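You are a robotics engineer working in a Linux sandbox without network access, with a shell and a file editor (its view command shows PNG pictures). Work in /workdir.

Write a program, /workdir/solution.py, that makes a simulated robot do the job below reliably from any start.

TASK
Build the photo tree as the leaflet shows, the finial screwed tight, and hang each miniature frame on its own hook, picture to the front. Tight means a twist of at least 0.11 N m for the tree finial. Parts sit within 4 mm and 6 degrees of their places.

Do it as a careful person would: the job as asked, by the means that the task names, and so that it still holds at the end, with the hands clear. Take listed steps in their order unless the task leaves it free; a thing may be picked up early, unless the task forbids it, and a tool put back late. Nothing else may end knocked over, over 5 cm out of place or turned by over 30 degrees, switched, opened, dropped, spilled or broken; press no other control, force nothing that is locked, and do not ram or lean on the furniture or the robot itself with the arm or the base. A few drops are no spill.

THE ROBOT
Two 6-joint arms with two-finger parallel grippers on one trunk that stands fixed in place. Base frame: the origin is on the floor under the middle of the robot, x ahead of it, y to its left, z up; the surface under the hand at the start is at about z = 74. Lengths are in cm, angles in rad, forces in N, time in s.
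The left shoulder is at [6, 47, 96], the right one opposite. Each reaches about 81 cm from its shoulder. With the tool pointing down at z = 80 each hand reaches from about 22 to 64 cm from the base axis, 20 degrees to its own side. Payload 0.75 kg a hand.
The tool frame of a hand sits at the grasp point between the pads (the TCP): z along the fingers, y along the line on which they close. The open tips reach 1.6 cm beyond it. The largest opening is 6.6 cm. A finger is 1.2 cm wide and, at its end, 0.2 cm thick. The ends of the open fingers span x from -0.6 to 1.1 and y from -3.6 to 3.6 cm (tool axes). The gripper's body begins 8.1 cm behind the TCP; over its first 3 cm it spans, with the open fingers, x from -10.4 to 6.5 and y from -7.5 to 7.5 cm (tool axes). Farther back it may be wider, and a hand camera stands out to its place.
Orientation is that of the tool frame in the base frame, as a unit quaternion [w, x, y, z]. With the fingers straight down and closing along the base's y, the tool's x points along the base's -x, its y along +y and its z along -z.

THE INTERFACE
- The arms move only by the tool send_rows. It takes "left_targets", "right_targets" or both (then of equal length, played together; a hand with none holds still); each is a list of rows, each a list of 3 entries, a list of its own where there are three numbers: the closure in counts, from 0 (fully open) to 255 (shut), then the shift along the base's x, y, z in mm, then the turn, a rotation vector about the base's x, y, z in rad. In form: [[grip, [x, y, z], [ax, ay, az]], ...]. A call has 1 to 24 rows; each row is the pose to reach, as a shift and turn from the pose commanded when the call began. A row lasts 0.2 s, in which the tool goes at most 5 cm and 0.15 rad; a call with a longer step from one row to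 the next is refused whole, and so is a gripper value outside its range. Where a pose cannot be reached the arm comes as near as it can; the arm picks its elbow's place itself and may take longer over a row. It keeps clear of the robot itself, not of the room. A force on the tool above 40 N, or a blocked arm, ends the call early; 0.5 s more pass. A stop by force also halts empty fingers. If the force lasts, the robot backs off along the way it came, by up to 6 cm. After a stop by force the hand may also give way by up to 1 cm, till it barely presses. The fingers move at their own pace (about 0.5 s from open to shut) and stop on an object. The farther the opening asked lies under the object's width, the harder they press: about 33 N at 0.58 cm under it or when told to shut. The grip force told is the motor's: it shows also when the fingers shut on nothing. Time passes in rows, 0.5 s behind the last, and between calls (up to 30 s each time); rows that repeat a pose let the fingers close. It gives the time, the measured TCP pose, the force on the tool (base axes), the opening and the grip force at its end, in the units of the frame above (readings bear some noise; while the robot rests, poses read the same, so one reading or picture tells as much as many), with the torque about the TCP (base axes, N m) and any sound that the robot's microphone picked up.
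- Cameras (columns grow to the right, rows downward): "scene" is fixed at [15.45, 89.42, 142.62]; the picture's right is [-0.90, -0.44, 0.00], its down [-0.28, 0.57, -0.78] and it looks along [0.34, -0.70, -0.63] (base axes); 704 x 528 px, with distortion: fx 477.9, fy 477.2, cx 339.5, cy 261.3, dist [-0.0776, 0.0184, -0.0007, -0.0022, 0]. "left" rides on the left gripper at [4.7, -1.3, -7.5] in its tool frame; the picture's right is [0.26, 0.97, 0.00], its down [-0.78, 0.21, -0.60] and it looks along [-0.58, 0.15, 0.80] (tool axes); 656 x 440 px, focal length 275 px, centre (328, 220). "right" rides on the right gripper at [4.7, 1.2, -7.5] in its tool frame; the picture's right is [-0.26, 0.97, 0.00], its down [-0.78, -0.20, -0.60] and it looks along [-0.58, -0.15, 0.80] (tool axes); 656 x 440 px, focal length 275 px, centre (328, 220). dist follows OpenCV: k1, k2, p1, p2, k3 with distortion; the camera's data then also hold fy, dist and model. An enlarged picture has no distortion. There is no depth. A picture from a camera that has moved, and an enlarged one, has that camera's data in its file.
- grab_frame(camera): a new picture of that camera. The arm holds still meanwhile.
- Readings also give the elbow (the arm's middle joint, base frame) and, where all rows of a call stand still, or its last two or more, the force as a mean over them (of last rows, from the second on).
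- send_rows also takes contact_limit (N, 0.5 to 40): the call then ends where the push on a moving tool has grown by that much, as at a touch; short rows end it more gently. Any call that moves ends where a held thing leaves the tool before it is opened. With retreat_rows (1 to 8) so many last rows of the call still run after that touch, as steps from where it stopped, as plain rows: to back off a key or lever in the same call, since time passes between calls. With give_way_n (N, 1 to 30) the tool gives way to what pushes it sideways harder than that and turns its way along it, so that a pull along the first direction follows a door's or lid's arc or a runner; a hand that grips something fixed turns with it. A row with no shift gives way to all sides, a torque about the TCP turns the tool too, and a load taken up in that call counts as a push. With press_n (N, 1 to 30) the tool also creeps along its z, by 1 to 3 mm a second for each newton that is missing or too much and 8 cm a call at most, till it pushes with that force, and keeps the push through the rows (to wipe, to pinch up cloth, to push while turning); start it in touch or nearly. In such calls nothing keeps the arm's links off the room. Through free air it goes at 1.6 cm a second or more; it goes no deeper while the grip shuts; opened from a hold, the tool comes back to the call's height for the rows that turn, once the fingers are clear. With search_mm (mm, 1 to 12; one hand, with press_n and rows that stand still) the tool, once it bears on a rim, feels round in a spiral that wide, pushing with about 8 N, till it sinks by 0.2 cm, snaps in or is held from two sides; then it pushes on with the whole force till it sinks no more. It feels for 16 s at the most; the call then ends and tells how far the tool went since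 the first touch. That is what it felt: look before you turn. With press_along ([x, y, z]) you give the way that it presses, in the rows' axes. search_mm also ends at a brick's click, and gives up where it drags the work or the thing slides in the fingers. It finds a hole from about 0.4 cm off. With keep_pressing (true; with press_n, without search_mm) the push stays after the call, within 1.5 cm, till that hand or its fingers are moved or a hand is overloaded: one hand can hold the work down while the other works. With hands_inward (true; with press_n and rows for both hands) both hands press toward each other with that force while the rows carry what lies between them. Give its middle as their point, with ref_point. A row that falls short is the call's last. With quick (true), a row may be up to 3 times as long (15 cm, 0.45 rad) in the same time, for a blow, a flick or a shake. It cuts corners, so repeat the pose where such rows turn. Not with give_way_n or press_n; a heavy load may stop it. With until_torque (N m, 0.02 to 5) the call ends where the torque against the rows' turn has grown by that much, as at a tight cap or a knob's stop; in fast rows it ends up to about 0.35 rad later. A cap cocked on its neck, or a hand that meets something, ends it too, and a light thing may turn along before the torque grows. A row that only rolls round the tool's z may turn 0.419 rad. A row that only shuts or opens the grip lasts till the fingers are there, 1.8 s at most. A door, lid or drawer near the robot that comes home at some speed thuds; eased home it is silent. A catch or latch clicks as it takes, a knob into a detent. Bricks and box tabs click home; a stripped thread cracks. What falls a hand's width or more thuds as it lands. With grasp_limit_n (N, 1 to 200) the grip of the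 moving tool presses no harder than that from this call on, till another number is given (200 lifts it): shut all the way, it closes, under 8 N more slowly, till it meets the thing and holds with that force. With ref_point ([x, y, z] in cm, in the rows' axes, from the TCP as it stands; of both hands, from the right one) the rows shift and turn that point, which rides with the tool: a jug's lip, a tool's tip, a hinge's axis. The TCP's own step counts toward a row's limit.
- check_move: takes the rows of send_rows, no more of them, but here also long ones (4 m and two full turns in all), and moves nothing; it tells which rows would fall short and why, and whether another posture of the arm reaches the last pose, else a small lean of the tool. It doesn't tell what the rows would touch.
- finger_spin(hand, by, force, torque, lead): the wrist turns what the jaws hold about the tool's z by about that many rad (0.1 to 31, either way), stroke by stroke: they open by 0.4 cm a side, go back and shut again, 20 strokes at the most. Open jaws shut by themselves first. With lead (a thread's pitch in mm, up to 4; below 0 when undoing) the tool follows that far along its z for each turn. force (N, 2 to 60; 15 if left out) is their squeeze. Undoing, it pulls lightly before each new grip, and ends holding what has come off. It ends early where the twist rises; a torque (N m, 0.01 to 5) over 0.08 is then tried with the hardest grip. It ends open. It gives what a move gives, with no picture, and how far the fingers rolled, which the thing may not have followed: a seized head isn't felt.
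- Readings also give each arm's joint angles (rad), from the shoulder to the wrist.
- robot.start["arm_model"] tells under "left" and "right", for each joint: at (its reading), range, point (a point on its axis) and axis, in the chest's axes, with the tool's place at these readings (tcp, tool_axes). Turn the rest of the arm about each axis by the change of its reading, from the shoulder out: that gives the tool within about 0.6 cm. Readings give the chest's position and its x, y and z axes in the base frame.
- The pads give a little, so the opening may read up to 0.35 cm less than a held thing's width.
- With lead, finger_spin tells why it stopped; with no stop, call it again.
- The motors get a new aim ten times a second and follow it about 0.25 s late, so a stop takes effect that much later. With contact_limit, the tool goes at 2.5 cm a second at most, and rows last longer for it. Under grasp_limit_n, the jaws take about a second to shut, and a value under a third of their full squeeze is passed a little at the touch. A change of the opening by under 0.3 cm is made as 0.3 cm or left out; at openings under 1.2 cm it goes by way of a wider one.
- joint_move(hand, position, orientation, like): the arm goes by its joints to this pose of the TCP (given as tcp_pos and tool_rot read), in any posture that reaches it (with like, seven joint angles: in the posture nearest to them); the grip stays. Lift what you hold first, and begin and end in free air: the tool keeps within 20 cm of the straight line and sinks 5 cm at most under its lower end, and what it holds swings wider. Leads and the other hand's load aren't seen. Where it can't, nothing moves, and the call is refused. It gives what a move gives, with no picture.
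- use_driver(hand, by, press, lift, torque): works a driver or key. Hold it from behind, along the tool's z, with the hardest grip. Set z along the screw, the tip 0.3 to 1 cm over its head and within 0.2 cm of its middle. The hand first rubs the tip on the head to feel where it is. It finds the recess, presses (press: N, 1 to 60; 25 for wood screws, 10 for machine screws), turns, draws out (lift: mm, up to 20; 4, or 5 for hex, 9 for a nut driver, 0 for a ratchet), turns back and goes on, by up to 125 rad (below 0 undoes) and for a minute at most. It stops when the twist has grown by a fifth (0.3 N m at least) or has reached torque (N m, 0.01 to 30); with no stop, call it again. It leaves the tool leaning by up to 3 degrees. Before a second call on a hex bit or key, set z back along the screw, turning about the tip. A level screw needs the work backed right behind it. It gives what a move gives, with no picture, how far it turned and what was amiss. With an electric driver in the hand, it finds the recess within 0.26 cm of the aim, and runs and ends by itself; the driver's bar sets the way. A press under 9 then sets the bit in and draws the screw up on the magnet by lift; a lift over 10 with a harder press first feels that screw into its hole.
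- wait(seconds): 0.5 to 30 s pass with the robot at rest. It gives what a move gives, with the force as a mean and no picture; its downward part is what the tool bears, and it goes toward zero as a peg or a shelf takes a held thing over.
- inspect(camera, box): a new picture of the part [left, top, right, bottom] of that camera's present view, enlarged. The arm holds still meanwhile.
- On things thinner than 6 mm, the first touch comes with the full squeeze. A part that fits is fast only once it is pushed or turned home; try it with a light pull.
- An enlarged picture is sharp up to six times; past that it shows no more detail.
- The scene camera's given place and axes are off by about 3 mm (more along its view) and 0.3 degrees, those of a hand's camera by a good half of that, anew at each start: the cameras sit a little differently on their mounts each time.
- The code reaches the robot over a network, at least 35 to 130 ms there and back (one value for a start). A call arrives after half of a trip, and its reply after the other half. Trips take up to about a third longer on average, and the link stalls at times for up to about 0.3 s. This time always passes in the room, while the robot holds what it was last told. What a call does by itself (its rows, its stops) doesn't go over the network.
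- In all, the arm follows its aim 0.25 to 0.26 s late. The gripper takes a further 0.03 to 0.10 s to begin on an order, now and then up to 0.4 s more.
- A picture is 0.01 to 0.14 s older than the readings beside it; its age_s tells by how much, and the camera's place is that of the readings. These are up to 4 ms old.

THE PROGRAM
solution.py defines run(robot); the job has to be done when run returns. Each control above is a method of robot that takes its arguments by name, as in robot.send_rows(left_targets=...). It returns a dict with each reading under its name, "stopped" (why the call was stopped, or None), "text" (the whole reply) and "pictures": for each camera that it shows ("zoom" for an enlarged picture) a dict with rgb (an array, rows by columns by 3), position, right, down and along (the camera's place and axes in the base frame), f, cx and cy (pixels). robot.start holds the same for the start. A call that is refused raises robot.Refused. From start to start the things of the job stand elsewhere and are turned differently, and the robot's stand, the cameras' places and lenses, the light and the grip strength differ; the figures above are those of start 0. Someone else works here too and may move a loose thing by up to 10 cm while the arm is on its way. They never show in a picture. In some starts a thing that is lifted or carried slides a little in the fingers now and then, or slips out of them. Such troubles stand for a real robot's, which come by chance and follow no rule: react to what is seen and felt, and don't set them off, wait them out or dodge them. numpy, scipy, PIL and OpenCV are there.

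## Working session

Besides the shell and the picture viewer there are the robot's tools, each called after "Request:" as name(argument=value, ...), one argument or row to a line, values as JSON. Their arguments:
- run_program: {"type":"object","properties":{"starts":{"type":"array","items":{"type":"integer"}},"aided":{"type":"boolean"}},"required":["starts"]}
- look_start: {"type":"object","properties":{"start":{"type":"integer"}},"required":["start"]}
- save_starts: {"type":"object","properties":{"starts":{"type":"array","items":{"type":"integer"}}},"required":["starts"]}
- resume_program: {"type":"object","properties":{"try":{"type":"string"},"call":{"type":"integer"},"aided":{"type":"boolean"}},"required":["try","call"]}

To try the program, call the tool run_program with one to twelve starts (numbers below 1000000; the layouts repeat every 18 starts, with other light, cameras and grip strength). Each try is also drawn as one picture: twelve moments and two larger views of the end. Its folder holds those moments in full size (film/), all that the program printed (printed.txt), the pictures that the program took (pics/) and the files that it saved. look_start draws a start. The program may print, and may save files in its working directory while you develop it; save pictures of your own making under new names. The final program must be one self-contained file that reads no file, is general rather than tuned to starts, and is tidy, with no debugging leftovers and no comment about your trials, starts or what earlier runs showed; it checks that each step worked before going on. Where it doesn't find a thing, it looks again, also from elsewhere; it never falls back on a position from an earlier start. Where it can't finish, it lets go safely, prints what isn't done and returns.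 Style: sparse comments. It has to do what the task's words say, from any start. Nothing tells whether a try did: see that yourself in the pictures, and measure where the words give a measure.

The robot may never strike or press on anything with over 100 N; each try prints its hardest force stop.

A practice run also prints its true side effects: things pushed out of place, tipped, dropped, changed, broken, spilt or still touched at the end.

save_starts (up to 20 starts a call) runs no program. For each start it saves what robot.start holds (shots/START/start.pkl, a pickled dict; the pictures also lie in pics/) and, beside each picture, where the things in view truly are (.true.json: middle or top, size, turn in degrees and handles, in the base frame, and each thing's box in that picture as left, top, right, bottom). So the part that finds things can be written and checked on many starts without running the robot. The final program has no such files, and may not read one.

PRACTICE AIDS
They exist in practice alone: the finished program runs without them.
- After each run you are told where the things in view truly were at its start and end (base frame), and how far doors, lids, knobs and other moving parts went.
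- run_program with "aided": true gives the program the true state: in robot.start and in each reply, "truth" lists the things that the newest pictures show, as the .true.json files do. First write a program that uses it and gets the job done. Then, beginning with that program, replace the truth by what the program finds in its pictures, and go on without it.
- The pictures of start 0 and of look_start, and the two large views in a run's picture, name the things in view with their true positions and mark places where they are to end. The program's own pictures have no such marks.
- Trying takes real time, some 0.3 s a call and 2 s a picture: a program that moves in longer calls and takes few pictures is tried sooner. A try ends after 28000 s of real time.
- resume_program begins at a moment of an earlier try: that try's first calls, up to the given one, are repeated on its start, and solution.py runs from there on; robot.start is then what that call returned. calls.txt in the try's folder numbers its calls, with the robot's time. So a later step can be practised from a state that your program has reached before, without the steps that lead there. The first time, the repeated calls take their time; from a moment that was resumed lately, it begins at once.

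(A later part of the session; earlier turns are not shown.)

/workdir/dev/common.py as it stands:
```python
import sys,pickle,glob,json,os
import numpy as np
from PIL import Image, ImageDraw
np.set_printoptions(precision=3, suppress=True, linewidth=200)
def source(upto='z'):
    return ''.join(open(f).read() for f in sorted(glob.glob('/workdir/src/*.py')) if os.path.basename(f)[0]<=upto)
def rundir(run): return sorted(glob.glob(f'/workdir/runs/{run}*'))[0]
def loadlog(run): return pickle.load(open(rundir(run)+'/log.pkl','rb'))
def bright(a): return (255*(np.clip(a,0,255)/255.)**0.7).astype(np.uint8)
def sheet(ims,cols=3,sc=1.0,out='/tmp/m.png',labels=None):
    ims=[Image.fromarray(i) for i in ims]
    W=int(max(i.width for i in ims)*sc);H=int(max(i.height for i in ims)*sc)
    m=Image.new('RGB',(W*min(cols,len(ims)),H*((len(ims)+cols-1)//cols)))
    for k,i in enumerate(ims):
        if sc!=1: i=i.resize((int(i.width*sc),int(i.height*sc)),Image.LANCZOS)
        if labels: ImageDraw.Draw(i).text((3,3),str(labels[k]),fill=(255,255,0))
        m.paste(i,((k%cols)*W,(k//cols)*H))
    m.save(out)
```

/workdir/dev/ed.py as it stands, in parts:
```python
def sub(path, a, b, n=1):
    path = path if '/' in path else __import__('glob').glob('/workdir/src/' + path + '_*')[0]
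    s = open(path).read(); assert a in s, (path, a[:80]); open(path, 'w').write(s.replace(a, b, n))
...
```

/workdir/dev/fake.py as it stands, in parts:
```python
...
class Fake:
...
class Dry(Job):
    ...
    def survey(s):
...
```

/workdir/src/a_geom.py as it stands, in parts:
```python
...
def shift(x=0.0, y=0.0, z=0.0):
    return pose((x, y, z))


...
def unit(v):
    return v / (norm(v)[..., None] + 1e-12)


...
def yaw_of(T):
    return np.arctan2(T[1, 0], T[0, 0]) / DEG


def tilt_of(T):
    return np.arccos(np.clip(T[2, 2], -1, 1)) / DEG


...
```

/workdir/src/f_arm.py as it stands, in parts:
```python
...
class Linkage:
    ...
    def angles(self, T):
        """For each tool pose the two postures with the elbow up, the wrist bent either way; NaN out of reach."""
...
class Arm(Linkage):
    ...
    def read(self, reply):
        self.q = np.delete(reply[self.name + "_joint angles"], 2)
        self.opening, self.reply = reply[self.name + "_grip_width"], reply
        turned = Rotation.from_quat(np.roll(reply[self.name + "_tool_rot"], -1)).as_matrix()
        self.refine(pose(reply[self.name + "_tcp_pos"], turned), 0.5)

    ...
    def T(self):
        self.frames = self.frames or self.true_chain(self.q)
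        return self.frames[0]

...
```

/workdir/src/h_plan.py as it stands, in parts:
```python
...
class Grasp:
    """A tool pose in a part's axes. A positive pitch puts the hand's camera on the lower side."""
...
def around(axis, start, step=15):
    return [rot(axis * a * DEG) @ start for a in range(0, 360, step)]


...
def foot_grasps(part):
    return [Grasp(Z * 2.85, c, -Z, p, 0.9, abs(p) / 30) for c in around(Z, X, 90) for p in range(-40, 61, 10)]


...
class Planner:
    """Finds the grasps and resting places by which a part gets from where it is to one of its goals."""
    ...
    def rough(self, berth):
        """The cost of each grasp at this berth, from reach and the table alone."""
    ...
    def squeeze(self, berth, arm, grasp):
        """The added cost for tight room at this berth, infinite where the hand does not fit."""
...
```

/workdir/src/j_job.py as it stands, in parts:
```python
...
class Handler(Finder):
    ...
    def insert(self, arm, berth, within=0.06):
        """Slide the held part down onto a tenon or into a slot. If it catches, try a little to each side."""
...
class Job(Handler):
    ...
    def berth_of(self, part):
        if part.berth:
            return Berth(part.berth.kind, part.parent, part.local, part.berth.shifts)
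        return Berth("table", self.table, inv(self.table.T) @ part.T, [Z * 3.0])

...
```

```bash
cd /workdir && cat src/j_job.py
```

```text
# ---------------------------------------------------------------- handling

STROKE = 4.2
BAIL = Z * BAIL_TOP
SLIDE = np.array([0.25, 0.01, 0.25, 0.2 * DEG, 3 * DEG, 0.2 * DEG])


def close_to(thing, point, radius):
    """The points of a thing's surface near a point of its own, in base axes."""
    cloud = thing.model.cloud if thing.model else point[None]
    return apply(thing.T, cloud[norm(cloud - point) < radius])


class Handler(Finder):
    """Takes parts and sets them down, watching them as it does."""

    def watch(self, arm, points, needed, wide=True):
        """Measure from where the arm is: the whole view, then the region round the points from both cameras."""
        if arm.held:
            arm.held.loosen(SLIDE, PINCH)
        for doubt in (0.6, 2, 0):
            views = [self.look(arm.camera)] if wide else []
            views.append(self.look(arm.camera, points))
            if self.lens(self.scene).shows(points).mean() > 0.3:
                views.append(self.look(self.scene, points))
            marks = {thing: [view[thing].match.mean() for view in views if thing in view and len(view[thing].P) > 14] for thing in needed}
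            weak, wide = [thing for thing in needed if min(marks[thing], default=1) < 0.35], True
            if not weak:
                break
            note("WEAK", [(t.name, np.round(marks[t], 2)) for t in weak])  #D
            for thing in weak:
                if thing is arm.held:
                    thing.loosen(3 * doubt * SLIDE, PINCH)
                else:
                    self.unsettle(thing, doubt)
        for thing in weak:
            if np.mean(marks[thing]) < 0.42:
                raise Missing(thing)
        return {thing: min(mark, default=9) for thing, mark in marks.items()}  #D

    def unsettle(self, thing, amount):
        """Allow that a thing has moved: within its play if it is in the tree, else with what it stands on."""
        if thing in self.tree():
            self.stir(1.2 * amount, 3 * amount)
            thing.loosen(amount * spread(0.1, 0.15, 1, 3))
        elif thing.kind in ("board", "foot"):
            thing.loosen(amount * spread(0.5, 0, 0, 3))
        else:
            thing.loosen(amount * spread(0.6, 0.15, 2, 6))
            if thing.parent in (self.branch_board, self.frame_board):
                self.unsettle(thing.parent, amount / 2)

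    def tree(self):
        """The parts that the foot carries."""
        things = [self.foot]
        for thing in things:
            things += [t for t in self.things if t.parent is thing]
        return things[1:]

    def stir(self, lean, spin):
        """The pieces of the stem have play, and may have moved within it."""
        for thing in self.tree():
            if thing.name in STACK:
                thing.loosen(spread(0.005, 0.01 * lean, lean, spin))
            elif thing.kind == "frame":
                thing.loosen(spread(0.02, 0, 1.5 * lean, spin), apply(thing.local, BAIL))

    def twists(self):
        return wrap(np.array([yaw_of(self.parts[name].T) for name in KNOTS]) - yaw_of(self.foot.T))

    def follow_tree(self, arm):
        """A frame's weight can tip the stem over to the end of its play, or back."""
        self.stir(2, 1.5)
        self.look(self.scene, np.vstack([outline_of(thing) for thing in self.tree()]))
        self.look(arm.camera)
        note("tree", np.round((inv(self.foot.T) @ self.parts["finial"].T)[:2, 3], 2), self.twists())  #D

    def grip(self, arm, part, grasp, way, back=BACK_OFF, squeeze=200):
        """Close the hand on a part where it rests; `way` are the poses it is to have afterwards."""
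        self.park(self.other(arm))
        self.travel(arm, part.T @ grasp.T @ shift(z=-back), [T @ grasp.T for T in [part.T, *way]], grasp.wide)
        self.unsettle(part, 0.4)
        for ahead, within, tries in ((2.4, 0.2, 2), (0, 0.12, 6)):
            before = apply(part.T @ grasp.T, PINCH)
            match = self.watch(arm, close_to(part, apply(grasp.T, PINCH), 4.5), [part])
            note("confirm", part.name, f"{match.get(part, 0):.2f}", np.round(10 * (apply(part.T @ grasp.T, PINCH) - before), 1))  #D
            if norm(apply(part.T @ grasp.T, PINCH) - before) > 0.8:
                raise Trouble(f"the {part.name} has moved")
            arm.settle(part.T @ grasp.T @ shift(z=-ahead), within, tries=tries)
        miss = gap(arm.T, part.T @ grasp.T)  #D
        arm.jaws(0, grasp_limit_n=squeeze)
        note("gripped", part.name, arm.opening, grasp.width, mm(miss))  #D
        if not -0.4 < arm.opening - grasp.width < 0.3:
            self.let_go(arm, grasp.wide, back)
            raise Missing(part)

    def take(self, arm, part, grasp, berth):
        self.grip(arm, part, grasp, berth.way, berth.back)
        part.pass_to(arm, spread(0.1, 0.1, 1.5, 1.5))
        arm.held, arm.grasp, tool = part, grasp, arm.T
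        if berth.kind == "hook":
            self.unhook(arm, berth)
        else:
            arm.line(pose(berth.owner.T[:3, :3] @ berth.shifts[0]) @ tool, 0.8)
            if berth.owner in (self.branch_board, self.frame_board):
                self.unsettle(berth.owner, 0.2)
        local = part.local  #D
        match = self.watch(arm, outline_of(part), [part]).get(part, 0)
        note("in hand", part.name, f"{match:.2f}", mm(gap(part.local, local)))  #D

    def unhook(self, arm, berth):
        lift, out = berth.shifts
        for _ in range(4):
            arm.settle(self.tool_for(arm, berth, lift), 0.2, apply(arm.held.local, BAIL), 2)
            self.follow_tree(arm)
            self.measure(arm, berth, BAIL, False)
            if self.offset(arm, berth, BAIL)[2] > 0.75:
                break
        arm.line(self.tool_for(arm, berth, out), 0.8)

    def let_go(self, arm, opening, back=BACK_OFF):
        arm.jaws(opening)
        arm.held = None
        arm.line(arm.T @ shift(z=-back))

    def leave(self, arm, berth, sigma):
        part = arm.held
        self.place(part, berth.owner, berth.seat, sigma, berth)
        self.let_go(arm, arm.grasp.wide, berth.back)
        if berth.kind == "hook":
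            self.follow_tree(arm)
        match = self.watch(arm, outline_of(part), [part]).get(part, 0)
        note("left", part.name, f"{match:.2f}", mm(gap(part.local, berth.seat)))  #D

    def tool_for(self, arm, berth, d):
        """The tool pose that holds the part shifted by d from its seat."""
        return berth.owner.T @ pose(d) @ berth.seat @ inv(arm.held.local)

    def approach(self, arm, berth):
        seated = self.tool_for(arm, berth, 0 * Z)
        self.travel(arm, self.tool_for(arm, berth, berth.shifts[-1]), [seated, seated @ shift(z=-berth.back)])

    def offset(self, arm, berth, point=0 * Z):
        return gap(inv(berth.owner.T) @ arm.held.T @ pose(point), berth.seat @ pose(point))

    def measure(self, arm, berth, point, wide=True):
        """Look at a point of the held part and at the place where it is to go."""
        part, local = arm.held, arm.held.local
        points = np.vstack([close_to(part, point, 3.3), close_to(berth.owner, apply(berth.seat, point), 3.3)])
        match = self.watch(arm, points, [part, berth.owner], wide)
        note("measure", f"{match.get(part, 0):.2f} {match.get(berth.owner, 0):.2f}", mm(self.offset(arm, berth)), "slid", mm(gap(part.local, local)), f"doubt {part.doubt(berth.owner, point):.3f}")  #D

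    def sink(self, arm, berth, aside, step=0.4):
        """Lower the part toward its seat till it stops."""
        stalls, height = 0, self.offset(arm, berth)[2]
        while stalls < 2 and height > -0.3:
            before = height
            arm.line(self.tool_for(arm, berth, aside + Z * (height - step)), 0.4, touching=True)
            height = self.offset(arm, berth)[2]
            stalls = stalls + 1 + (height < 0.15) if before - height < 0.1 else 0
            note("  down", mm(self.offset(arm, berth)), arm.reply[arm.name + "_wrist_force"])  #D

    def insert(self, arm, berth, within=0.06):
        """Slide the held part down onto a tenon or into a slot. If it catches, try a little to each side."""
        part, depth = arm.held, berth.depth
        self.approach(arm, berth)
        self.measure(arm, berth, 0 * Z)
        for aside in 0.07 * np.array([0 * X, 0 * X, X, Y, -X, -Y, 0 * X]):
            arm.settle(self.tool_for(arm, berth, Z * (depth + 0.45)), 0.15, part.local[:3, 3], 3)
            self.measure(arm, berth, 0 * Z, False)
            arm.settle(self.tool_for(arm, berth, aside + Z * (depth + 0.15)), within, part.local[:3, 3], 8, (1, 1, 2.5))
            note("ready", mm(self.offset(arm, berth)))  #D
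            self.sink(arm, berth, aside)
            self.measure(arm, berth, 0 * Z, False)
            if self.offset(arm, berth)[2] < max(0.2, depth - 0.9):
                return
        raise Trouble(f"the {part.name} does not go in")

    def hang(self, arm, berth):
        lift, out = berth.shifts
        self.approach(arm, berth)
        self.stir(0.7, 1)
        self.measure(arm, berth, BAIL - Z)
        for d, within in ((out + Y * 0.9, 0.15), (lift, 0.2), (Z * 0.15, 0.15)):
            arm.settle(self.tool_for(arm, berth, d), within, apply(arm.held.local, BAIL), 4)
            self.stir(0.2, 0.3)
            self.measure(arm, berth, BAIL - Z, False)
            if (abs(self.offset(arm, berth, BAIL)[:3] - d) > (0.45, 0.7, 0.5)).any():
                raise Trouble(f"the {arm.held.name} frame misses its hook")

    def lay(self, arm, berth):
        self.approach(arm, berth)
        self.measure(arm, berth, 0 * Z)
        arm.settle(self.tool_for(arm, berth, Z * 0.5), 0.2, arm.held.local[:3, 3], 3)
        self.sink(arm, berth, 0 * Z)

    def set_down(self, arm, berth):
        how, doubt = {"hook": (self.hang, spread(0.15, 0.1, 0.5, 4)),
                      "table": (self.lay, spread(0.3, 0.1, 2, 4))}.get(berth.kind, (self.insert, spread(0.05, 0.15, 1.5, 3)))
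        try:
            how(arm, berth)
        except Trouble:
            if arm.holds() and norm(self.offset(arm, berth)[:3]) < norm(berth.shifts[-1]) - 0.5:
                start = self.offset(arm, berth)[:3] * (1, 1, 0)
                for d in berth.shifts:
                    arm.line(self.tool_for(arm, berth, start + d), 0.8)
            raise
        self.leave(arm, berth, doubt)


# ---------------------------------------------------------------- the job

def in_way(model, T, sweep, margin):
    return any(FOOT.clearance(apply(inv(at) @ T, model.cloud), margin) < margin for at in sweep)


class Job(Handler):
    def __init__(self, robot):
        super().__init__(robot)
        self.surveyed, self.site, self.done = False, None, []

    def plan(self, part, goals):
        holder = next((arm for arm in self.arms if arm.held is part), None)
        start = None if holder else self.berth_of(part)
        planner = Planner(self, part, holder)
        found = planner.plan(start, goals)
        if not found or found[-1] > 8:
            found = planner.plan(start, goals, self.stops_for(part), 4)
        return found

    def bring(self, part, goals):
        """Get the part into a hand that can put it at one of the goals. Returns that arm and goal."""
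        for _ in range(10):
            found = self.plan(part, goals)
            if not found:
                raise Trouble(f"no way to handle the {part.name}")
            arm, grasp, berth, cost = found
            note("plan", part.name, arm.name, "goal" if berth in goals else (berth.kind, np.round(berth.T[:3, 3], 1)), np.round(grasp.T[:3, 1:3].T.ravel(), 2), f"{cost:.1f}")  #D
            if arm.held is not part:
                self.take(arm, part, grasp, self.berth_of(part))
                snap(self, part.name + " in hand")  #D
            elif berth in goals:
                return arm, berth
            else:
                self.set_down(arm, berth)
        raise Trouble(f"the {part.name} does not get to its place")

    def berth_of(self, part):
        if part.berth:
            return Berth(part.berth.kind, part.parent, part.local, part.berth.shifts)
        return Berth("table", self.table, inv(self.table.T) @ part.T, [Z * 3.0])

    def free_spots(self, part, avoid=(), count=50):
        """Places on the table for the part, clear of other things and of the foot at the poses to avoid."""
        room, spots = Room(self, self.left, [part]), []
        lying = pose(-Z * (part.model.points @ part.T[2, :3]).min(), part.T)
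        rests = [np.eye(4)] + [lying] * (part.kind == "branch" and part.parent in (None, self.table) and tilt_of(part.T) > 40)
        for i in range(1500):
            seat = shift(*RANDOM.uniform((-50, 5), (50, 36))) @ turn(Z, RANDOM.uniform(0, 360)) @ rests[i % len(rests)]
            T = self.table.T @ seat
            if (len(spots) < count and apply(seat, part.model.points)[:, 1].min() > 1 and room.to_things(part.model, T, 2.5) >= 2.5
                    and room.slabs[1][0].clearance(apply(seat, part.model.points), 2) >= 2 and not in_way(part.model, T, avoid, 4)):
                spots.append(Berth("table", self.table, seat, [Z * 3.0], 0.5))
        return spots

    def stops_for(self, part):
        """Where the part may wait for another grip."""
        board, turns = self.frame_board, (np.eye(4), turn(Z, 180))
        if part.kind == "frame":
            stops = [hook(self.parts[name], side) for name, side in HOOKS.values()]
            stops += [peg(board, shift(*at, BOARD_TOP) @ R, 1.0, 0.5) for at in HOLDERS for R in turns]
            others = np.array([apply(t.T, t.model.centre) for t in self.things if t.kind == "frame" and t is not part])
            return [stop for stop in stops if norm(others - apply(stop.T, part.model.centre)).min() > 4]
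        if part.kind == "plate":
            return [peg(board, shift(*PLATE_SPOT, BOARD_TOP) @ R, 0.8) for R in turns]
        return self.free_spots(part)

    def goals_for(self, name):
        parts = self.parts
        if name in HOOKS:
            return [hook(parts[HOOKS[name][0]], HOOKS[name][1])]
        if name == "plate":
            return [peg(self.foot, shift(0, SLOT_Y, FOOT_TOP - SLOT_DEPTH), SLOT_DEPTH)]
        if name == "finial":
            return [stud(parts["threaded trunk"])]
        owner, height, depth = STACK[name]
        square = 90 * round((yaw_of(self.foot.T) - yaw_of(parts[owner].T)) / 90)
        turns = (0, 90, 180, 270) if parts[name].kind == "trunk" else (0,)
        return [peg(parts[owner], shift(z=height) @ turn(Z, square + a), depth, 3 * (a > 0)) for a in turns]

    def rehearse(self, site, bound):
        """What the job would cost with the foot at this site. The steps that are most often cramped come first."""
        kept, whole = [(t, t.parent, t.local) for t in self.things], 0
        for name in ("finial", "plate", "threaded trunk", "middle", "long", *HOOKS):
            self.foot.local = site
            for earlier in ORDER[:ORDER.index(name)]:
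                goal = self.goals_for(earlier)[0]
                self.parts[earlier].parent, self.parts[earlier].local = goal.owner, goal.seat
            found = self.plan(self.parts[name], self.goals_for(name))
            whole += found[-1] * (1.5 if name == "plate" else 0.5) if found else 60
            if name == "finial":
                whole += min(1.5 * self.spinner(self.goals_for(name)[0].T)[0], 100)
            for thing, parent, local in kept:
                thing.parent, thing.local = parent, local
            if whole > bound:
                break
        return whole

    def choose_site(self):
        """Where the foot should stand so that both arms reach what they have to."""
        room = Room(self, self.left, [t for t in self.things if t.kind != "board"])
        best, least = None, np.inf
        for x, y, yaw in grid(np.arange(36.5, 47, 1.5), np.arange(4, 15, 2), (12, 20)):
            site = pose((x, y, TABLE)) @ turn(Z, yaw - 90)
            if (inv(self.table.T) @ site)[1, 3] > 7.3 and np.hypot(x - 6, y - 47) < 54 and room.to_things(FOOT, site, 1) > 0.9:
                cost = self.rehearse(site, least) + yaw / 5
                note("site", x, y, yaw, f"{cost:.1f}")  #D
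                if cost < least:
                    best, least = site, cost
        return best

    def spinner(self, T):
        """Cost, arm and grasp for turning a finial at this pose: upright, the wrist wound back for a stroke."""
        options = []
        for arm in self.arms:
            grasp = Grasp(Z * 2.0, X, -Z, 0, 2.56, 0, 0.9, pinch=Z * 0.7)
            wound = np.nan_to_num(arm.angles(T @ grasp.T)[0, 5]) * arm.side - STROKE / 2
            grasp.T = grasp.T @ turn(Z, wound / DEG)
            options.append((arm.strain(np.array([T @ grasp.T @ shift(z=-back) for back in (0, 2.6)])).max(0)[0], arm, grasp))
        return min(options, key=lambda option: option[0])

    def stroke(self, arm, steps):
        """Turn the gripped finial by one stroke of the wrist. Tells whether it came tight."""
        twists = [0, 0]
        for _ in range(steps):
            arm.roll(STROKE / steps, 0.1 / steps)
            twists.append(arm.twist())
            if twists[-1] > 0.26 or min(twists[-3:]) > 0.17:
                note("tight", np.round(twists[2:], 2))  #D
                return True
        note("stroke", np.round(twists[2:], 2), arm.opening)  #D
        return False

    def screw(self):
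        finial = self.parts["finial"]
        _, arm, grasp = self.spinner(finial.T)
        self.grip(arm, finial, grasp, [], 2.6, squeeze=24)
        try:
            for _ in range(16):
                wound = arm.q[5]
                if self.stroke(arm, 3 if finial.local[2, 3] > TRUNK_TOP + HUB_TOP + 0.2 else 15):
                    snap(self, "tight")  #D
                    return self.untwist(arm)
                arm.jaws(grasp.wide)
                arm.roll((arm.q[5] - wound) * arm.side)
                finial.nudge(np.r_[0, 0, -0.07 * (finial.local[2, 3] > TRUNK_TOP + HUB_TOP), 0, 0, 0])
                finial.loosen(spread(0.02, 0.06, 0.3, 0))
                self.stir(0.2, 1.5)
                self.watch(arm, close_to(finial, 0 * Z, 3.3), [finial], False)
                note("finial at", np.round(finial.local[:3, 3] - Z * 7.5, 2), mm(gap(arm.T, finial.T @ grasp.T)), self.twists())  #D
                arm.settle(finial.T @ grasp.T, 0.12)
                arm.jaws(0)
            raise Trouble("the finial does not come tight")
        finally:
            self.let_go(arm, grasp.wide + 0.7, 2.6)

    def untwist(self, arm):
        """Tightening winds up the play in the stem. Rock the finial till the branches are square with the foot."""
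        arm.roll(-0.5)
        self.stir(0.3, 3)
        for aim in (8, -4, 0, 0):
            self.look(self.scene, np.vstack([outline_of(self.parts[name]) for name in KNOTS]))
            self.look(arm.camera)
            angle = np.clip(self.twists()[-1] - aim, -20, 20)
            note("twists", self.twists(), arm.twist())  #D
            arm.roll(angle * DEG)
            for name in ("lower trunk", "upper trunk", "threaded trunk"):
                self.parts[name].nudge(np.r_[0, 0, 0, 0, 0, -angle * DEG / 3])
            self.stir(0.2, 0.5 + abs(angle) / 8)
        note("twists", self.twists(), arm.twist())  #D

    def drag(self, goal):
        """Slide the foot by its tenon toward the goal. It is too heavy to lift."""
        foot, d = self.foot, gap(goal, self.foot.T)
        start, *stops = [Berth("table", self.table, inv(self.table.T) @ nudged(foot.T, d * share), [0 * Z], 15 * (1 - share))
                         for share in (0, 1, 0.8, 0.6, 0.4, 0.2)]
        planner = Planner(self, foot)
        for _, grasp in planner.options:
            grasp.cost -= abs(unit(d[:3]) @ (foot.T @ grasp.T)[:3, 1])
        found = planner.plan(start, stops)
        if not found:
            raise Trouble("the foot is out of reach")
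        arm, grasp, goal = *found[:2], found[2].T
        self.grip(arm, foot, grasp, [goal])
        foot.pass_to(arm, spread(0.1, 0.01, 0.1, 1))
        try:
            for _ in range(3):
                d = gap(goal, foot.T) * (1, 1, 1, 0, 0, 1)
                if norm(d[:2]) > 0.4:
                    arm.line(nudged(foot.T, d) @ inv(foot.local), 0.8, touching=True)
                    note("drag", mm(gap(foot.T, goal)), arm.reply[arm.name + "_wrist_force"], arm.opening)  #D
            arm.slack_off()
        finally:
            doubt = spread(0.4, 0.03, 0.05, 3) if arm.opening > 0.5 else spread(2, 0.03, 0.05, 10)
            foot.put(None, pose(np.r_[foot.T[:2, 3], TABLE], levelled(foot.T)), doubt)
            self.let_go(arm, grasp.wide)
            self.watch(arm, outline_of(foot), [foot])
            note("foot", mm(gap(foot.T, goal)))  #D

    def place_foot(self):
        self.site = self.choose_site() if self.site is None else self.site
        for _ in range(4):
            d = gap(self.site, self.foot.T)
            if norm(d[:2]) < 0.8 and abs(d[5]) < 4 * DEG:
                return
            sweep = [nudged(self.foot.T, d * share) for share in np.linspace(0.1, 1, 10)]
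            for part in [t for t in self.things if t.parent is None and t.kind not in ("board", "foot")]:
                if in_way(part.model, part.T, sweep, 0.8):
                    self.set_down(*self.bring(part, self.free_spots(part, sweep)))
            self.drag(self.site)

    def seated(self, name):
        part, point = self.parts[name], pose(BAIL if name in HOOKS else 0 * Z)
        room = {"frame": (0.5, 1.3, 0.5, 20, 20, 35), "finial": (0.4, 0.4, 0.8, 12, 12, 360)}.get(part.kind, (0.3, 0.3, 0.3, 6, 6, 10))
        return part in self.things and any(
            part.parent is goal.owner and (abs(gap(part.local @ point, goal.seat @ point)) < room * spread(1, 1, 1, 1)).all()
            for goal in self.goals_for(name))

    def square_up(self):
        """Take the tree by its finial and set the stem upright, the branches square with the foot."""
        finial = self.parts["finial"]
        _, arm, grasp = self.spinner(finial.T)
        self.grip(arm, finial, grasp, [], 2.6, squeeze=24)
        try:
            tool = inv(finial.T) @ arm.T
            for name, (_, height, _) in STACK.items():
                self.parts[name].local = shift(z=height) @ turn(Z, yaw_of(self.parts[name].local))
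            arm.settle(finial.T @ tool, 0.15, tries=3, touching=True)
            self.untwist(arm)
        finally:
            self.let_go(arm, grasp.wide + 0.7, 2.6)
        self.follow_tree(arm)

    def inspect(self):
        """Look the finished tree over from two sides. Tells whether it stands as it should."""
        self.stir(1, 1.5)
        self.review()
        self.look(self.gaze(apply(self.foot.T, 16 * Z), 28) or self.scene)
        for arm in self.arms:
            self.park(arm)
        self.look(self.scene, np.vstack([outline_of(thing) for thing in self.tree()]))
        self.done = [name for name in self.done if name not in HOOKS or self.seated(name)]
        top = inv(self.foot.T) @ self.parts["finial"].T
        note("FINAL", np.round(top[:2, 3], 2), self.twists(), self.done[-6:])  #D
        if norm(top[:2, 3]) > 0.3 or abs(self.twists()).max() > 3.5:
            self.square_up()
            return False
        return set(ORDER) <= set(self.done)

    def mount(self, name):
        if not self.seated(name):
            self.set_down(*self.bring(self.parts[name], self.goals_for(name)))
        if not self.seated(name):
            raise Trouble(f"the {name} does not sit right")
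        if name == "finial":
            snap(self, "on stud")  #D
            self.screw()

    def relocate(self, thing):
        """Find a thing again, first near its last place."""
        note("RELOCATE", thing.name)  #D
        centre = apply(thing.T, thing.model.centre)
        berths = self.homes(thing) + [thing.berth] * bool(thing.berth)
        if thing.name in ORDER and all(name in self.done for name in ORDER[:min(ORDER.index(thing.name), len(STACK))]):
            berths += self.goals_for(thing.name) + (self.stops_for(thing) if thing.kind in ("frame", "plate") else [])
        near = [apply(berth.T, thing.model.centre) for berth in berths]
        self.locate(thing, [np.vstack([patch(centre, 13)] + [p for p in near if norm((p - centre)[:2]) < 13])], berths)
        if thing.name in self.done and (thing is self.foot and not self.tree() or thing is not self.foot and not self.seated(thing.name)):
            self.done.remove(thing.name)

    def review(self):
        """Look over the whole workplace and find what is no longer where it was."""
        for thing in self.things:
            if thing.parent not in self.arms:
                self.unsettle(thing, 0.15)
        amiss = []
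        for group in ([t for t in self.things if t.T[1, 3] * side > -8] for side in (1, -1)):
            seen = self.look(self.scene, np.vstack([outline_of(t) for t in group]), 2)
            amiss += [t for t in group if t in seen and len(seen[t].P) > 12 and seen[t].match.mean() < 0.3 and t.parent not in self.arms]
            note("review", {t.name[:5]: f"{s.match.mean():.2f}" for t, s in seen.items() if s.match.mean() < 0.5})  #D
        for thing in sorted(set(amiss), key=lambda t: -t.model.radius * (1 + (t.kind in ("board", "foot")))):
            seen = self.look(self.scene, outline_of(thing), 2)
            if thing in seen and seen[thing].match.mean() < 0.35:
                self.relocate(thing)

    def recover(self, trouble):
        """Get the hands free and learn how things stand."""
        for arm in self.arms:
            if arm.held and not arm.holds():
                part, arm.held = arm.held, None
                self.place(part, None, part.T, np.zeros(6))
                self.lose(part)
            if not arm.held and Room(self, arm).freedom(arm.true_angles(arm.q), arm.opening) < 1:
                self.let_go(arm, min(arm.opening + 0.6, OPEN), 3)
        if isinstance(trouble, Missing) and trouble.args[0].parent not in self.arms:
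            self.lose(trouble.args[0])
        for arm in self.arms:
            self.park(arm)
        self.review()
        for thing in list(self.lost):
            self.relocate(thing)

    def work(self):
        """Go through the steps that are still to do."""
        for name in ["foot", *ORDER]:
            if name not in self.done:
                snap(self, name)  #D
                self.place_foot() if name == "foot" else self.mount(name)
                self.done.append(name)
        for arm in self.arms:
            self.park(arm)

    def give_up(self):
        for arm in self.arms:
            with contextlib.suppress(Trouble, self.robot.Refused):
                if arm.held:
                    self.set_down(*self.bring(arm.held, self.free_spots(arm.held)))
            with contextlib.suppress(Trouble, self.robot.Refused):
                if arm.held:
                    self.let_go(arm, OPEN, 2)
                self.park(arm)
        print("Not done:", ", ".join(name for name in ORDER if name not in self.done) or "the tree does not stand square")

    def build(self):
        trouble, setbacks = None, []
        while setbacks.count(len(self.done)) < 6:
            try:
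                if not self.surveyed:
                    self.survey()
                elif trouble:
                    self.recover(trouble)
                self.surveyed, trouble = True, None
                self.work()
                if self.inspect():
                    return
            except (Trouble, self.robot.Refused) as error:
                trouble = error
                note("TROUBLE", repr(error)[:200], getattr(error.args[0], "name", ""))  #D
                print("TROUBLE", _BASE + len(_LOG), self.done[-1:], getattr(error.args[0], "name", repr(error)[:100]))  #D
                snap(self, "trouble")  #D
            setbacks.append(len(self.done))
        self.give_up()


def run(robot):
    Job(robot).build()
```

```bash
cd /workdir && cat dev/fake.py dev/make.py dev/z_debug.py dev/ed.py dev/show.py
```

```text
# an ideal robot without pictures, for trying plans offline
import sys,time; sys.path.insert(0,'/workdir/dev')
from make import *
exec(build()); TRUTH={s:truth(s) for s in range(18)}; _VERBOSE=len(sys.argv)==2; snap=lambda *a:0
class Fake:
    class Refused(Exception): pass
    def __init__(s,st):
        s.start=pickle.load(open(f'/workdir/shots/{st}/start.pkl','rb')); s.start['_layout']=st%18; s.r=dict(s.start); s.rows=0; s.calls=0
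    def send_rows(s,left_targets=None,right_targets=None,**k):
        h='left' if left_targets else 'right'; rows=left_targets or right_targets; a=getattr(s.job,h); assert len(rows)<=24
        last=np.zeros(6); s.calls+=1; s.rows+=len(rows)
        for r in rows:
            d=np.r_[np.array(r[1])/10,r[2]]; assert norm((d-last)[:3])<5 and norm(rotvec(rot(d[3:])@rot(last[3:]).T))<0.15; last=d
        aim=s.aims[-1]; sag,band=a.play(a.q); q=a.q
        for _ in range(3): sag,band=a.play(q); q=np.clip(a.q,aim+sag-0.85*band,aim+sag+0.85*band)
        T=a.chain(q)[0]; s.r=dict(s.r); s.r[h+'_joint angles']=np.insert(q,2,0); s.r[h+'_tcp_pos']=T[:3,3]; s.r[h+'_tool_rot']=np.roll(Rotation.from_matrix(T[:3,:3]).as_quat(),1)
        s.r[h+'_grip_width']=max(np.interp(rows[-1][0],COUNTS[1][::-1],COUNTS[0][::-1]),s.width if rows[-1][0]==255 else 0); s.r['stopped']=None; s.r['text']=''; s.r[h+'_ft_torque']=[0,0,0.3]
        return s.r
    def joint_move(s,hand,like,**k): s.aims=[np.delete(like,2)]; return s.send_rows(**{hand+'_targets':[[getattr(s.job,hand).count,[0,0,0],[0,0,0]]]})
    def finger_spin(s,**k): s.r["text"]=""; return s.r
_send=Arm.send
def send(a,aims,**k): a.robot.aims=aims; _send(a,aims,**k)
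Arm.send=send
class Good:
    match=np.ones(30); P=match
class Dry(Job):
    def look(s,*a,**k): return {t:Good for t in s.things}
    def gaze(s,*a,**k): return None
    def grip(s,arm,part,grasp,*a,**k): s.robot.width=grasp.width; Job.grip(s,arm,part,grasp,*a,**k)
    def survey(s):
        t=TRUTH[s.robot.start['_layout']]; z=np.zeros(6)
        def at(k,m,tilt=0):
            R=turn(Z,t[k]['yaw'])@turn(X,tilt); return pose(np.array(t[k]['centre'])-R[:3,:3]@m.centre,R)
        k=at('threaded trunk piece',THREADED_TRUNK)@inv(shift(*TRUNK_SPOTS['threaded trunk'],BOARD_TOP)); k[2,3]=TABLE; s.place(s.branch_board,None,k,z)
        k=at('red miniature frame',FRAMES['red'])@inv(shift(*HOLDERS[1],BOARD_TOP)); k[2,3]=TABLE; s.place(s.frame_board,None,k,z)
        for n,a in TRUNK_SPOTS.items(): s.place(s.parts[n],s.branch_board,shift(*a,BOARD_TOP),z)
        for n,a in zip(("purple","red","green","blue","yellow","white","plate"),[*HOLDERS,PLATE_SPOT]): s.place(s.parts[n],s.frame_board,shift(*a,BOARD_TOP),z)
        for n,k in (('foot','tree foot'),('finial','tree finial'),*[(n,n+' branch') for n in KNOTS]):
            tilt=t[k]['tilt']; s.place(s.parts[n],None,at(k,s.parts[n].model,-113 if tilt==113 else tilt),z)
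        s.table.local[:2,3]=s.foot.T[:2,3]-(25,0)
def dry(st):
    _NOTES.clear(); r=Fake(st); r.job=Dry(r); t=time.time()
    try: r.job.build()
    except Trouble as e: print('TROUBLE',st,repr(e))
    print(st,np.round(r.job.foot.T[:2,3],1),[l.split('plan ')[1][:32]+l[-5:] for l in _NOTES if ' plan ' in l and ('goal' not in l or float(l.split()[-1])>4)][::2],'calls',r.calls,'rows',r.rows,'cpu',round(time.time()-t))
    return r.job
if __name__=='__main__':
    for st in sys.argv[1:]: dry(int(st))
# make.py [layout] [RUN:CALL] [extra.py]
import sys,base64; sys.path.insert(0,'/workdir/dev')
from common import *
def truth(s):
    out={}
    for k in (s,s+18):
        for f in glob.glob(f'/workdir/shots/{k}/pics/*.true.json'):
            for t in json.load(open(f))['things']: out.setdefault(t['name'],{a:t[a] for a in('centre','yaw','tilt')})
    if 'miniature board' not in out:
        spots=dict(zip(("purple", "red", "green", "blue", "yellow", "white"),[(x,y) for y in (1.05,9.57) for x in (-8.33,0,8.33)]))
        n=next(n for n in spots if n+' miniature frame' in out); t=out[n+' miniature frame']; a=np.radians(t['yaw']); x,y=spots[n]
        out['miniature board']=dict(centre=[float(t['centre'][0]-x*np.cos(a)+y*np.sin(a)),float(t['centre'][1]-x*np.sin(a)-y*np.cos(a)),74.8],yaw=t['yaw'],tilt=0)
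    return out
def build(extra=''):
    return source()+open('/workdir/dev/z_debug.py').read()+extra
def snapshot(spec):
    run,call=spec.split(':'); return pickle.load(open(rundir(run)+'/fits.pkl','rb'))[2][int(call)]
if __name__=='__main__':
    extra=''
    for f in sys.argv[1:]:
        if f.isdigit(): L=int(f); extra+=f'\n_LAYOUT={L}\nTRUTH={{{L}:{truth(L)!r}}}\n'
        if ':' in f: extra+=f'\n_BASE={f.split(":")[1]}\n_SNAP={base64.b64encode(snapshot(f))!r}\n'
        if f.endswith('.py'): extra+=open(f).read()
    open('/workdir/solution.py','w').write(build(extra))


import pickle as _pk, traceback as _tb, time as _time, io as _io, zlib as _z, base64 as _b64
_LOG, _NOTES, _FITS, _SNAPS = [], [], {}, {}
_BASE, _SNAP, _VERBOSE, _PICS = 0, None, False, [0]
def note(*a):
    s = f"[{_BASE + len(_LOG)}] " + " ".join(str(x) for x in a)
    _NOTES.append(s)
    if _VERBOSE: print(s)
def mm(d): return np.round(np.asarray(d) / spread(0.1, 0.1, 1, 1), 1)
np.set_printoptions(precision=2, suppress=True, linewidth=200)
def LAYOUT(robot): return robot.start["_layout"] if "_layout" in robot.start else _LAYOUT
def _named():
    out = {}
    for k, v in globals().items():
        if isinstance(v, Model) or (isinstance(v, type) and v.__module__ == Model.__module__): out[k] = v
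        if k in ("BRANCHES", "FRAMES"): out.update({k + n: m for n, m in v.items()})
    return out
def _dump(job):
    ids = {id(v): k for k, v in _named().items()}; ids[id(job.robot)] = "robot"
    class P(_pk.Pickler):
        def persistent_id(s, o): return ids.get(id(o)) or ("none" if isinstance(o, (Model, Picture)) else None)
    for a in job.arms: a.reply = {k: v for k, v in a.reply.items() if k != "pictures"}
    f = _io.BytesIO(); P(f).dump(job); return _z.compress(f.getvalue())
def _load(data, robot):
    names = dict(_named(), robot=robot, none=None)
    class U(_pk.Unpickler):
        def persistent_load(s, k): return names[k]
    return U(_io.BytesIO(_z.decompress(data))).load()
def snap(job, label=""):
    _SNAPS[_BASE + len(_LOG)] = _dump(job); note("SNAP", label)
class _Rec:
    def __init__(s, r): s._r = r; s.start = r.start; s.Refused = r.Refused
    def __getattr__(s, name):
        f = getattr(s._r, name)
        def call(**k):
            out = f(**k)
            d = dict(out)
            if d.get("pictures"):
                _PICS[0] += 1
                for c in d["pictures"].values(): c["call"] = _BASE + len(_LOG) + 1; c["index"] = _PICS[0]
                d["pictures"] = {n: {a: b for a, b in c.items() if a != "rgb"} for n, c in d["pictures"].items()}
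            _LOG.append((name, k, d))
            return out
        return call
_fit = fit
def fit(belief, picture, *a, **k):
    S = _fit(belief, picture, *a, **k)
    _FITS[_BASE + len(_LOG)] = (_PICS[0], picture.eye.name, [(t.name, picture.project(apply(t.T, s.P))[0].astype(np.float32), s.match.astype(np.float16)) for t, s in S.items()])
    return S
def _script(job): job.build()
_run = run
def run(robot):
    t = _time.time()
    try:
        if _SNAP: _script(_load(_b64.b64decode(_SNAP), _Rec(robot)))
        else: _run(_Rec(robot))
    except Exception:
        _e = " < ".join(f"{f.name}:{f.lineno}" for f in _tb.extract_tb(__import__("sys").exc_info()[2])[::-1][:6]) + " " + _tb.format_exc().splitlines()[-1][:200]; note("CRASH", _e); print("CRASH", _e)
    finally:
        _pk.dump((robot.start, _LOG), open("log.pkl", "wb"))
        _pk.dump((_BASE, _FITS, _SNAPS), open("fits.pkl", "wb"))
        open("notes.txt", "w").write("\n".join(_NOTES) + "\n")
        print("calls", len(_LOG), "wall", round(_time.time() - t), "cpu", round(_time.process_time()))
def sub(path, a, b, n=1):
    path = path if '/' in path else __import__('glob').glob('/workdir/src/' + path + '_*')[0]
    s = open(path).read(); assert a in s, (path, a[:80]); open(path, 'w').write(s.replace(a, b, n))
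def cut(path, a, b, new):
    """replace from the start of a up to the start of b"""
    path = path if '/' in path else __import__('glob').glob('/workdir/src/' + path + '_*')[0]
    s = open(path).read(); i = s.index(a); j = s.index(b, i + 1) if b else len(s); open(path, 'w').write(s[:i] + new + s[j:])
# show.py RUN calls... : pictures of these calls with the fitted edges (env C columns, S scale, R=1 raw)
import sys; sys.path.insert(0,'/workdir/dev')
from common import *
import cv2
def numbers(args):
    out=[]
    for a in args: out+=list(range(int(a.split('-')[0]),int(a.split('-')[-1])+1))
    return out
def pictures(run):
    d=rundir(run); base,fits,_=pickle.load(open(d+'/fits.pkl','rb')); _,log=loadlog(run)
    files=sorted(glob.glob(d+'/pics/*.png'),key=lambda f:int(os.path.basename(f).split('_')[0]))
    calls=[base+i+1 for i,e in enumerate(log) if e[2].get('pictures')]
    return dict(zip(calls,files[len(files)-len(calls):])),fits
if __name__=='__main__':
    files,fits=pictures(sys.argv[1]); ims=[]
    for c in numbers(sys.argv[2:]):
        if c not in files: continue
        rgb=np.array(Image.open(files[c]).convert('RGB'))
        im=np.ascontiguousarray((255*(rgb/max(np.percentile(rgb,99.5),60)).clip(0,1)**0.7).astype(np.uint8)); text=str(c)
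        if c in fits and not os.environ.get('R'):
            for name,u,m in fits[c][2]:
                text+=f' {name[:3]}{float(m.mean()):.2f}'
                for v,k in zip(np.round(u).astype(int),m): cv2.circle(im,(int(v[0]),int(v[1])),1,(0,255,0) if k>0.4 else (255,0,255),-1)
        cv2.putText(im,text,(3,14),0,0.45,(255,255,0),1); ims.append(im)
    sheet(ims,cols=int(os.environ.get('C',2)),sc=float(os.environ.get('S',1)))
```

```bash
cd /workdir && python3 - <<'E'
import sys; sys.path.insert(0,'dev')
from ed import *
sub('j','''rests = [np.eye(4)] + [lying] * (part.kind == "branch" and part.parent in (None, self.table) and tilt_of(part.T) > 40)''','''rests = [np.eye(4), lying] if part.kind == "branch" and part.parent in (None, self.table) and tilt_of(part.T) > 40 else [np.eye(4)]''')
E
cat > /tmp/t14.py <<'E'
import sys; sys.argv=['x']; sys.path.insert(0,'/workdir/dev')
exec(open('/workdir/dev/fake.py').read().split("if __name__")[0])
for st in (14,12):
    r=Fake(st); j=r.job=Dry(r); j.survey()
    print(st,j.foot.T[:3,3],yaw_of(j.foot.T))
    p=Planner(j,j.foot); b=j.berth_of(j.foot); b.shifts=[0*Z]
    c=p.rough(b)
    for k in np.flatnonzero(np.isfinite(c)):
        a,g=p.options[k]; print(a.name,np.round((j.foot.T@g.T)[:3,2],2),round(c[k],1),p.squeeze(b,a,g))
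    for a in j.arms:
        for g in foot_grasps(j.foot):
            q=a.angles(j.foot.T@g.T)[0]
            if np.isfinite(q).all(): print(' ',a.name,np.round((j.foot.T@g.T)[:3,2],2),np.round(q,2),np.round(a.angles(j.foot.T@g.T@shift(z=-4.5))[0],2))
E
python3 /tmp/t14.py
```

```text
14 [60. -3. 74.] -90.0
  right [ 0.64  0.   -0.77] [ 0.83  1.26  0.54 -0.63  0.93 -2.03] [ 0.87  1.06  0.82 -0.68  0.89 -1.93]
  right [ 0.64 -0.   -0.77] [ 0.82  1.28  0.48 -0.61  0.96  1.08] [ 0.86  1.07  0.78 -0.67  0.91  1.18]
  right [ 0.77 -0.   -0.64] [ 0.86  1.2   0.73 -0.94  0.8   1.4 ] [ 0.9   1.03  0.98 -1.01  0.79  1.52]
  right [ 0.87 -0.   -0.5 ] [ 0.89  1.2   0.85 -1.29  0.77  1.74] [ 0.94  1.05  1.08 -1.35  0.8   1.87]
  right [ 0.    0.87 -0.5 ] [ 0.45  1.45  0.33  1.08  1.08 -1.53] [ 0.39  1.23  0.71  1.16  1.07 -1.72]
12 [60.  7. 74.] -90.0
left [ 0.64  0.   -0.77] 2.1 0.0
left [ 0.64 -0.   -0.77] 2.1 0.0
left [ 0.77 -0.   -0.64] 2.1 0.0
left [ 0.87 -0.   -0.5 ] 2.4 0.12727907154899043
  left [ 0.64  0.   -0.77] [ 0.78  1.08  0.91 -0.72  0.76 -1.92] [ 0.82  0.93  1.09 -0.75  0.76 -1.86]
  left [ 0.5   0.   -0.87] [ 0.75  1.16  0.67 -0.43  0.96 -2.21] [ 0.77  1.    0.86 -0.45  0.94 -2.17]
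  left [-0.   -0.64 -0.77] [ 0.46  1.32  0.39  0.68  1.17 -1.3 ] [ 0.41  1.14  0.65  0.71  1.14 -1.39]
  left [-0.   -0.77 -0.64] [ 0.42  1.26  0.6   0.93  1.06 -1.54] [ 0.36  1.12  0.8   0.95  1.08 -1.62]
  left [-0.   -0.87 -0.5 ] [ 0.38  1.28  0.68  1.17  1.06 -1.74] [ 0.32  1.15  0.86  1.18  1.09 -1.83]
  left [ 0.5  -0.   -0.87] [ 0.74  1.18  0.62 -0.42  0.99  0.91] [ 0.77  1.01  0.82 -0.44  0.97  0.95]
  left [ 0.64 -0.   -0.77] [ 0.78  1.09  0.88 -0.7   0.77  1.19] [ 0.81  0.94  1.06 -0.74  0.77  1.26]
  left [ 0.77 -0.   -0.64] [ 0.81  1.06  1.03 -1.08  0.68  1.56] [ 0.86  0.92  1.21 -1.12  0.7   1.65]
  left [ 0.87 -0.   -0.5 ] [ 0.84  1.08  1.11 -1.46  0.71  1.93] [ 0.9   0.95  1.3  -1.5   0.75  2.03]
  left [-0.   -0.64 -0.77] [0.45 1.3  0.45 0.69 1.14 1.81] [0.41 1.13 0.68 0.71 1.13 1.73]
```

```bash
cd /workdir && python3 - <<'E'
import sys; sys.path.insert(0,'dev')
from ed import *
sub('h','''    return [Grasp(Z * 2.85, c, -Z, p, 0.9, abs(p) / 30) for c in around(Z, X, 90) for p in range(-40, 61, 10)]''',
'''    sides = [(c, 0.9, 0) for c in around(Z, X, 90)] + [(c, 1.2, 6) for c in around(Z, unit(X + Y), 90)]
    return [Grasp(Z * 2.85, c, -Z, p, width, cost + abs(p) / 30) for c, width, cost in sides for p in range(-40, 61, 10)]''')
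E
(python3 dev/fake.py 14 12 13 > /tmp/a.txt 2>&1 &  python3 dev/fake.py 17 > /tmp/b.txt 2>&1; wait); cat /tmp/a.txt; grep -v "down\|measure\|site\|confirm\|ready" /tmp/b.txt | tail -30; cat dev/common.py
```

```text
TROUBLE 0 ['finial'] Trouble('no free way for the left arm')
TROUBLE 0 ['finial'] Trouble('no free way for the left arm')
TROUBLE 0 ['finial'] Trouble('no free way for the left arm')
14 [42.5 10. ] ["red right ('hook', array([43.2, ] 5.3", "green right ('hook', array([43.2] 5.2", "white right ('hook', array([42.3] 8.8"] calls 329 rows 2667 cpu 38
12 [42.5 10. ] ['short left goal [-0.3   0.87  0.] 5.6', "red right ('hook', array([44.5, ] 5.0", "green right ('hook', array([44.5] 5.2"] calls 325 rows 2601 cpu 41
TROUBLE 0 ['threaded trunk'] Trouble('no way to handle the short')
TROUBLE 0 ['threaded trunk'] Trouble('no way to handle the short')
TROUBLE 0 ['threaded trunk'] Trouble('no way to handle the short')
TROUBLE 0 ['threaded trunk'] Trouble('no way to handle the short')
TROUBLE 0 ['threaded trunk'] Trouble('no way to handle the short')
TROUBLE 0 ['threaded trunk'] Trouble('no way to handle the short')
Not done: short, plate, finial, red, blue, green, yellow, white, purple
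13 [37.8  5.7] ["short left ('table', array([53.7 14.1"] calls 127 rows 991 cpu 53
[0] in hand middle 1.00 [0. 0. 0. 0. 0. 0.]
[0] plan middle left goal [-0.  1. -0. -0. -0. -1.] 0.4
[0] left middle 1.00 [0. 0. 0. 0. 0. 0.]
[0] plan threaded trunk left goal [ 0.    1.    0.    0.42 -0.   -0.91] 0.3
[0] gripped threaded trunk 0.9 0.9 [-0.6  0.1 -0.9  0.   0.1 -0. ]
[0] in hand threaded trunk 1.00 [0. 0. 0. 0. 0. 0.]
[0] TROUBLE Trouble('no way to handle the threaded trunk') 
TROUBLE 0 ['middle'] Trouble('no way to handle the threaded trunk')
[0] review {}
[0] review {}
[0] TROUBLE Trouble('no way to handle the threaded trunk') 
TROUBLE 0 ['middle'] Trouble('no way to handle the threaded trunk')
[0] review {}
[0] review {}
[0] TROUBLE Trouble('no way to handle the threaded trunk') 
TROUBLE 0 ['middle'] Trouble('no way to handle the threaded trunk')
[0] review {}
[0] review {}
[0] TROUBLE Trouble('no way to handle the threaded trunk') 
TROUBLE 0 ['middle'] Trouble('no way to handle the threaded trunk')
[0] review {}
[0] review {}
[0] TROUBLE Trouble('no way to handle the threaded trunk') 
TROUBLE 0 ['middle'] Trouble('no way to handle the threaded trunk')
[0] review {}
[0] review {}
[0] TROUBLE Trouble('no way to handle the threaded trunk') 
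TROUBLE 0 ['middle'] Trouble('no way to handle the threaded trunk')
Not done: threaded trunk, short, plate, finial, red, blue, green, yellow, white, purple
17 [36.5  6. ] [] calls 100 rows 714 cpu 91
import sys,pickle,glob,json,os
import numpy as np
from PIL import Image, ImageDraw
np.set_printoptions(precision=3, suppress=True, linewidth=200)
def source(upto='z'):
    return ''.join(open(f).read() for f in sorted(glob.glob('/workdir/src/*.py')) if os.path.basename(f)[0]<=upto)
def rundir(run): return sorted(glob.glob(f'/workdir/runs/{run}*'))[0]
def loadlog(run): return pickle.load(open(rundir(run)+'/log.pkl','rb'))
def bright(a): return (255*(np.clip(a,0,255)/255.)**0.7).astype(np.uint8)
def sheet(ims,cols=3,sc=1.0,out='/tmp/m.png',labels=None):
    ims=[Image.fromarray(i) for i in ims]
    W=int(max(i.width for i in ims)*sc);H=int(max(i.height for i in ims)*sc)
    m=Image.new('RGB',(W*min(cols,len(ims)),H*((len(ims)+cols-1)//cols)))
    for k,i in enumerate(ims):
        if sc!=1: i=i.resize((int(i.width*sc),int(i.height*sc)),Image.LANCZOS)
        if labels: ImageDraw.Draw(i).text((3,3),str(labels[k]),fill=(255,255,0))
        m.paste(i,((k%cols)*W,(k//cols)*H))
    m.save(out)
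```

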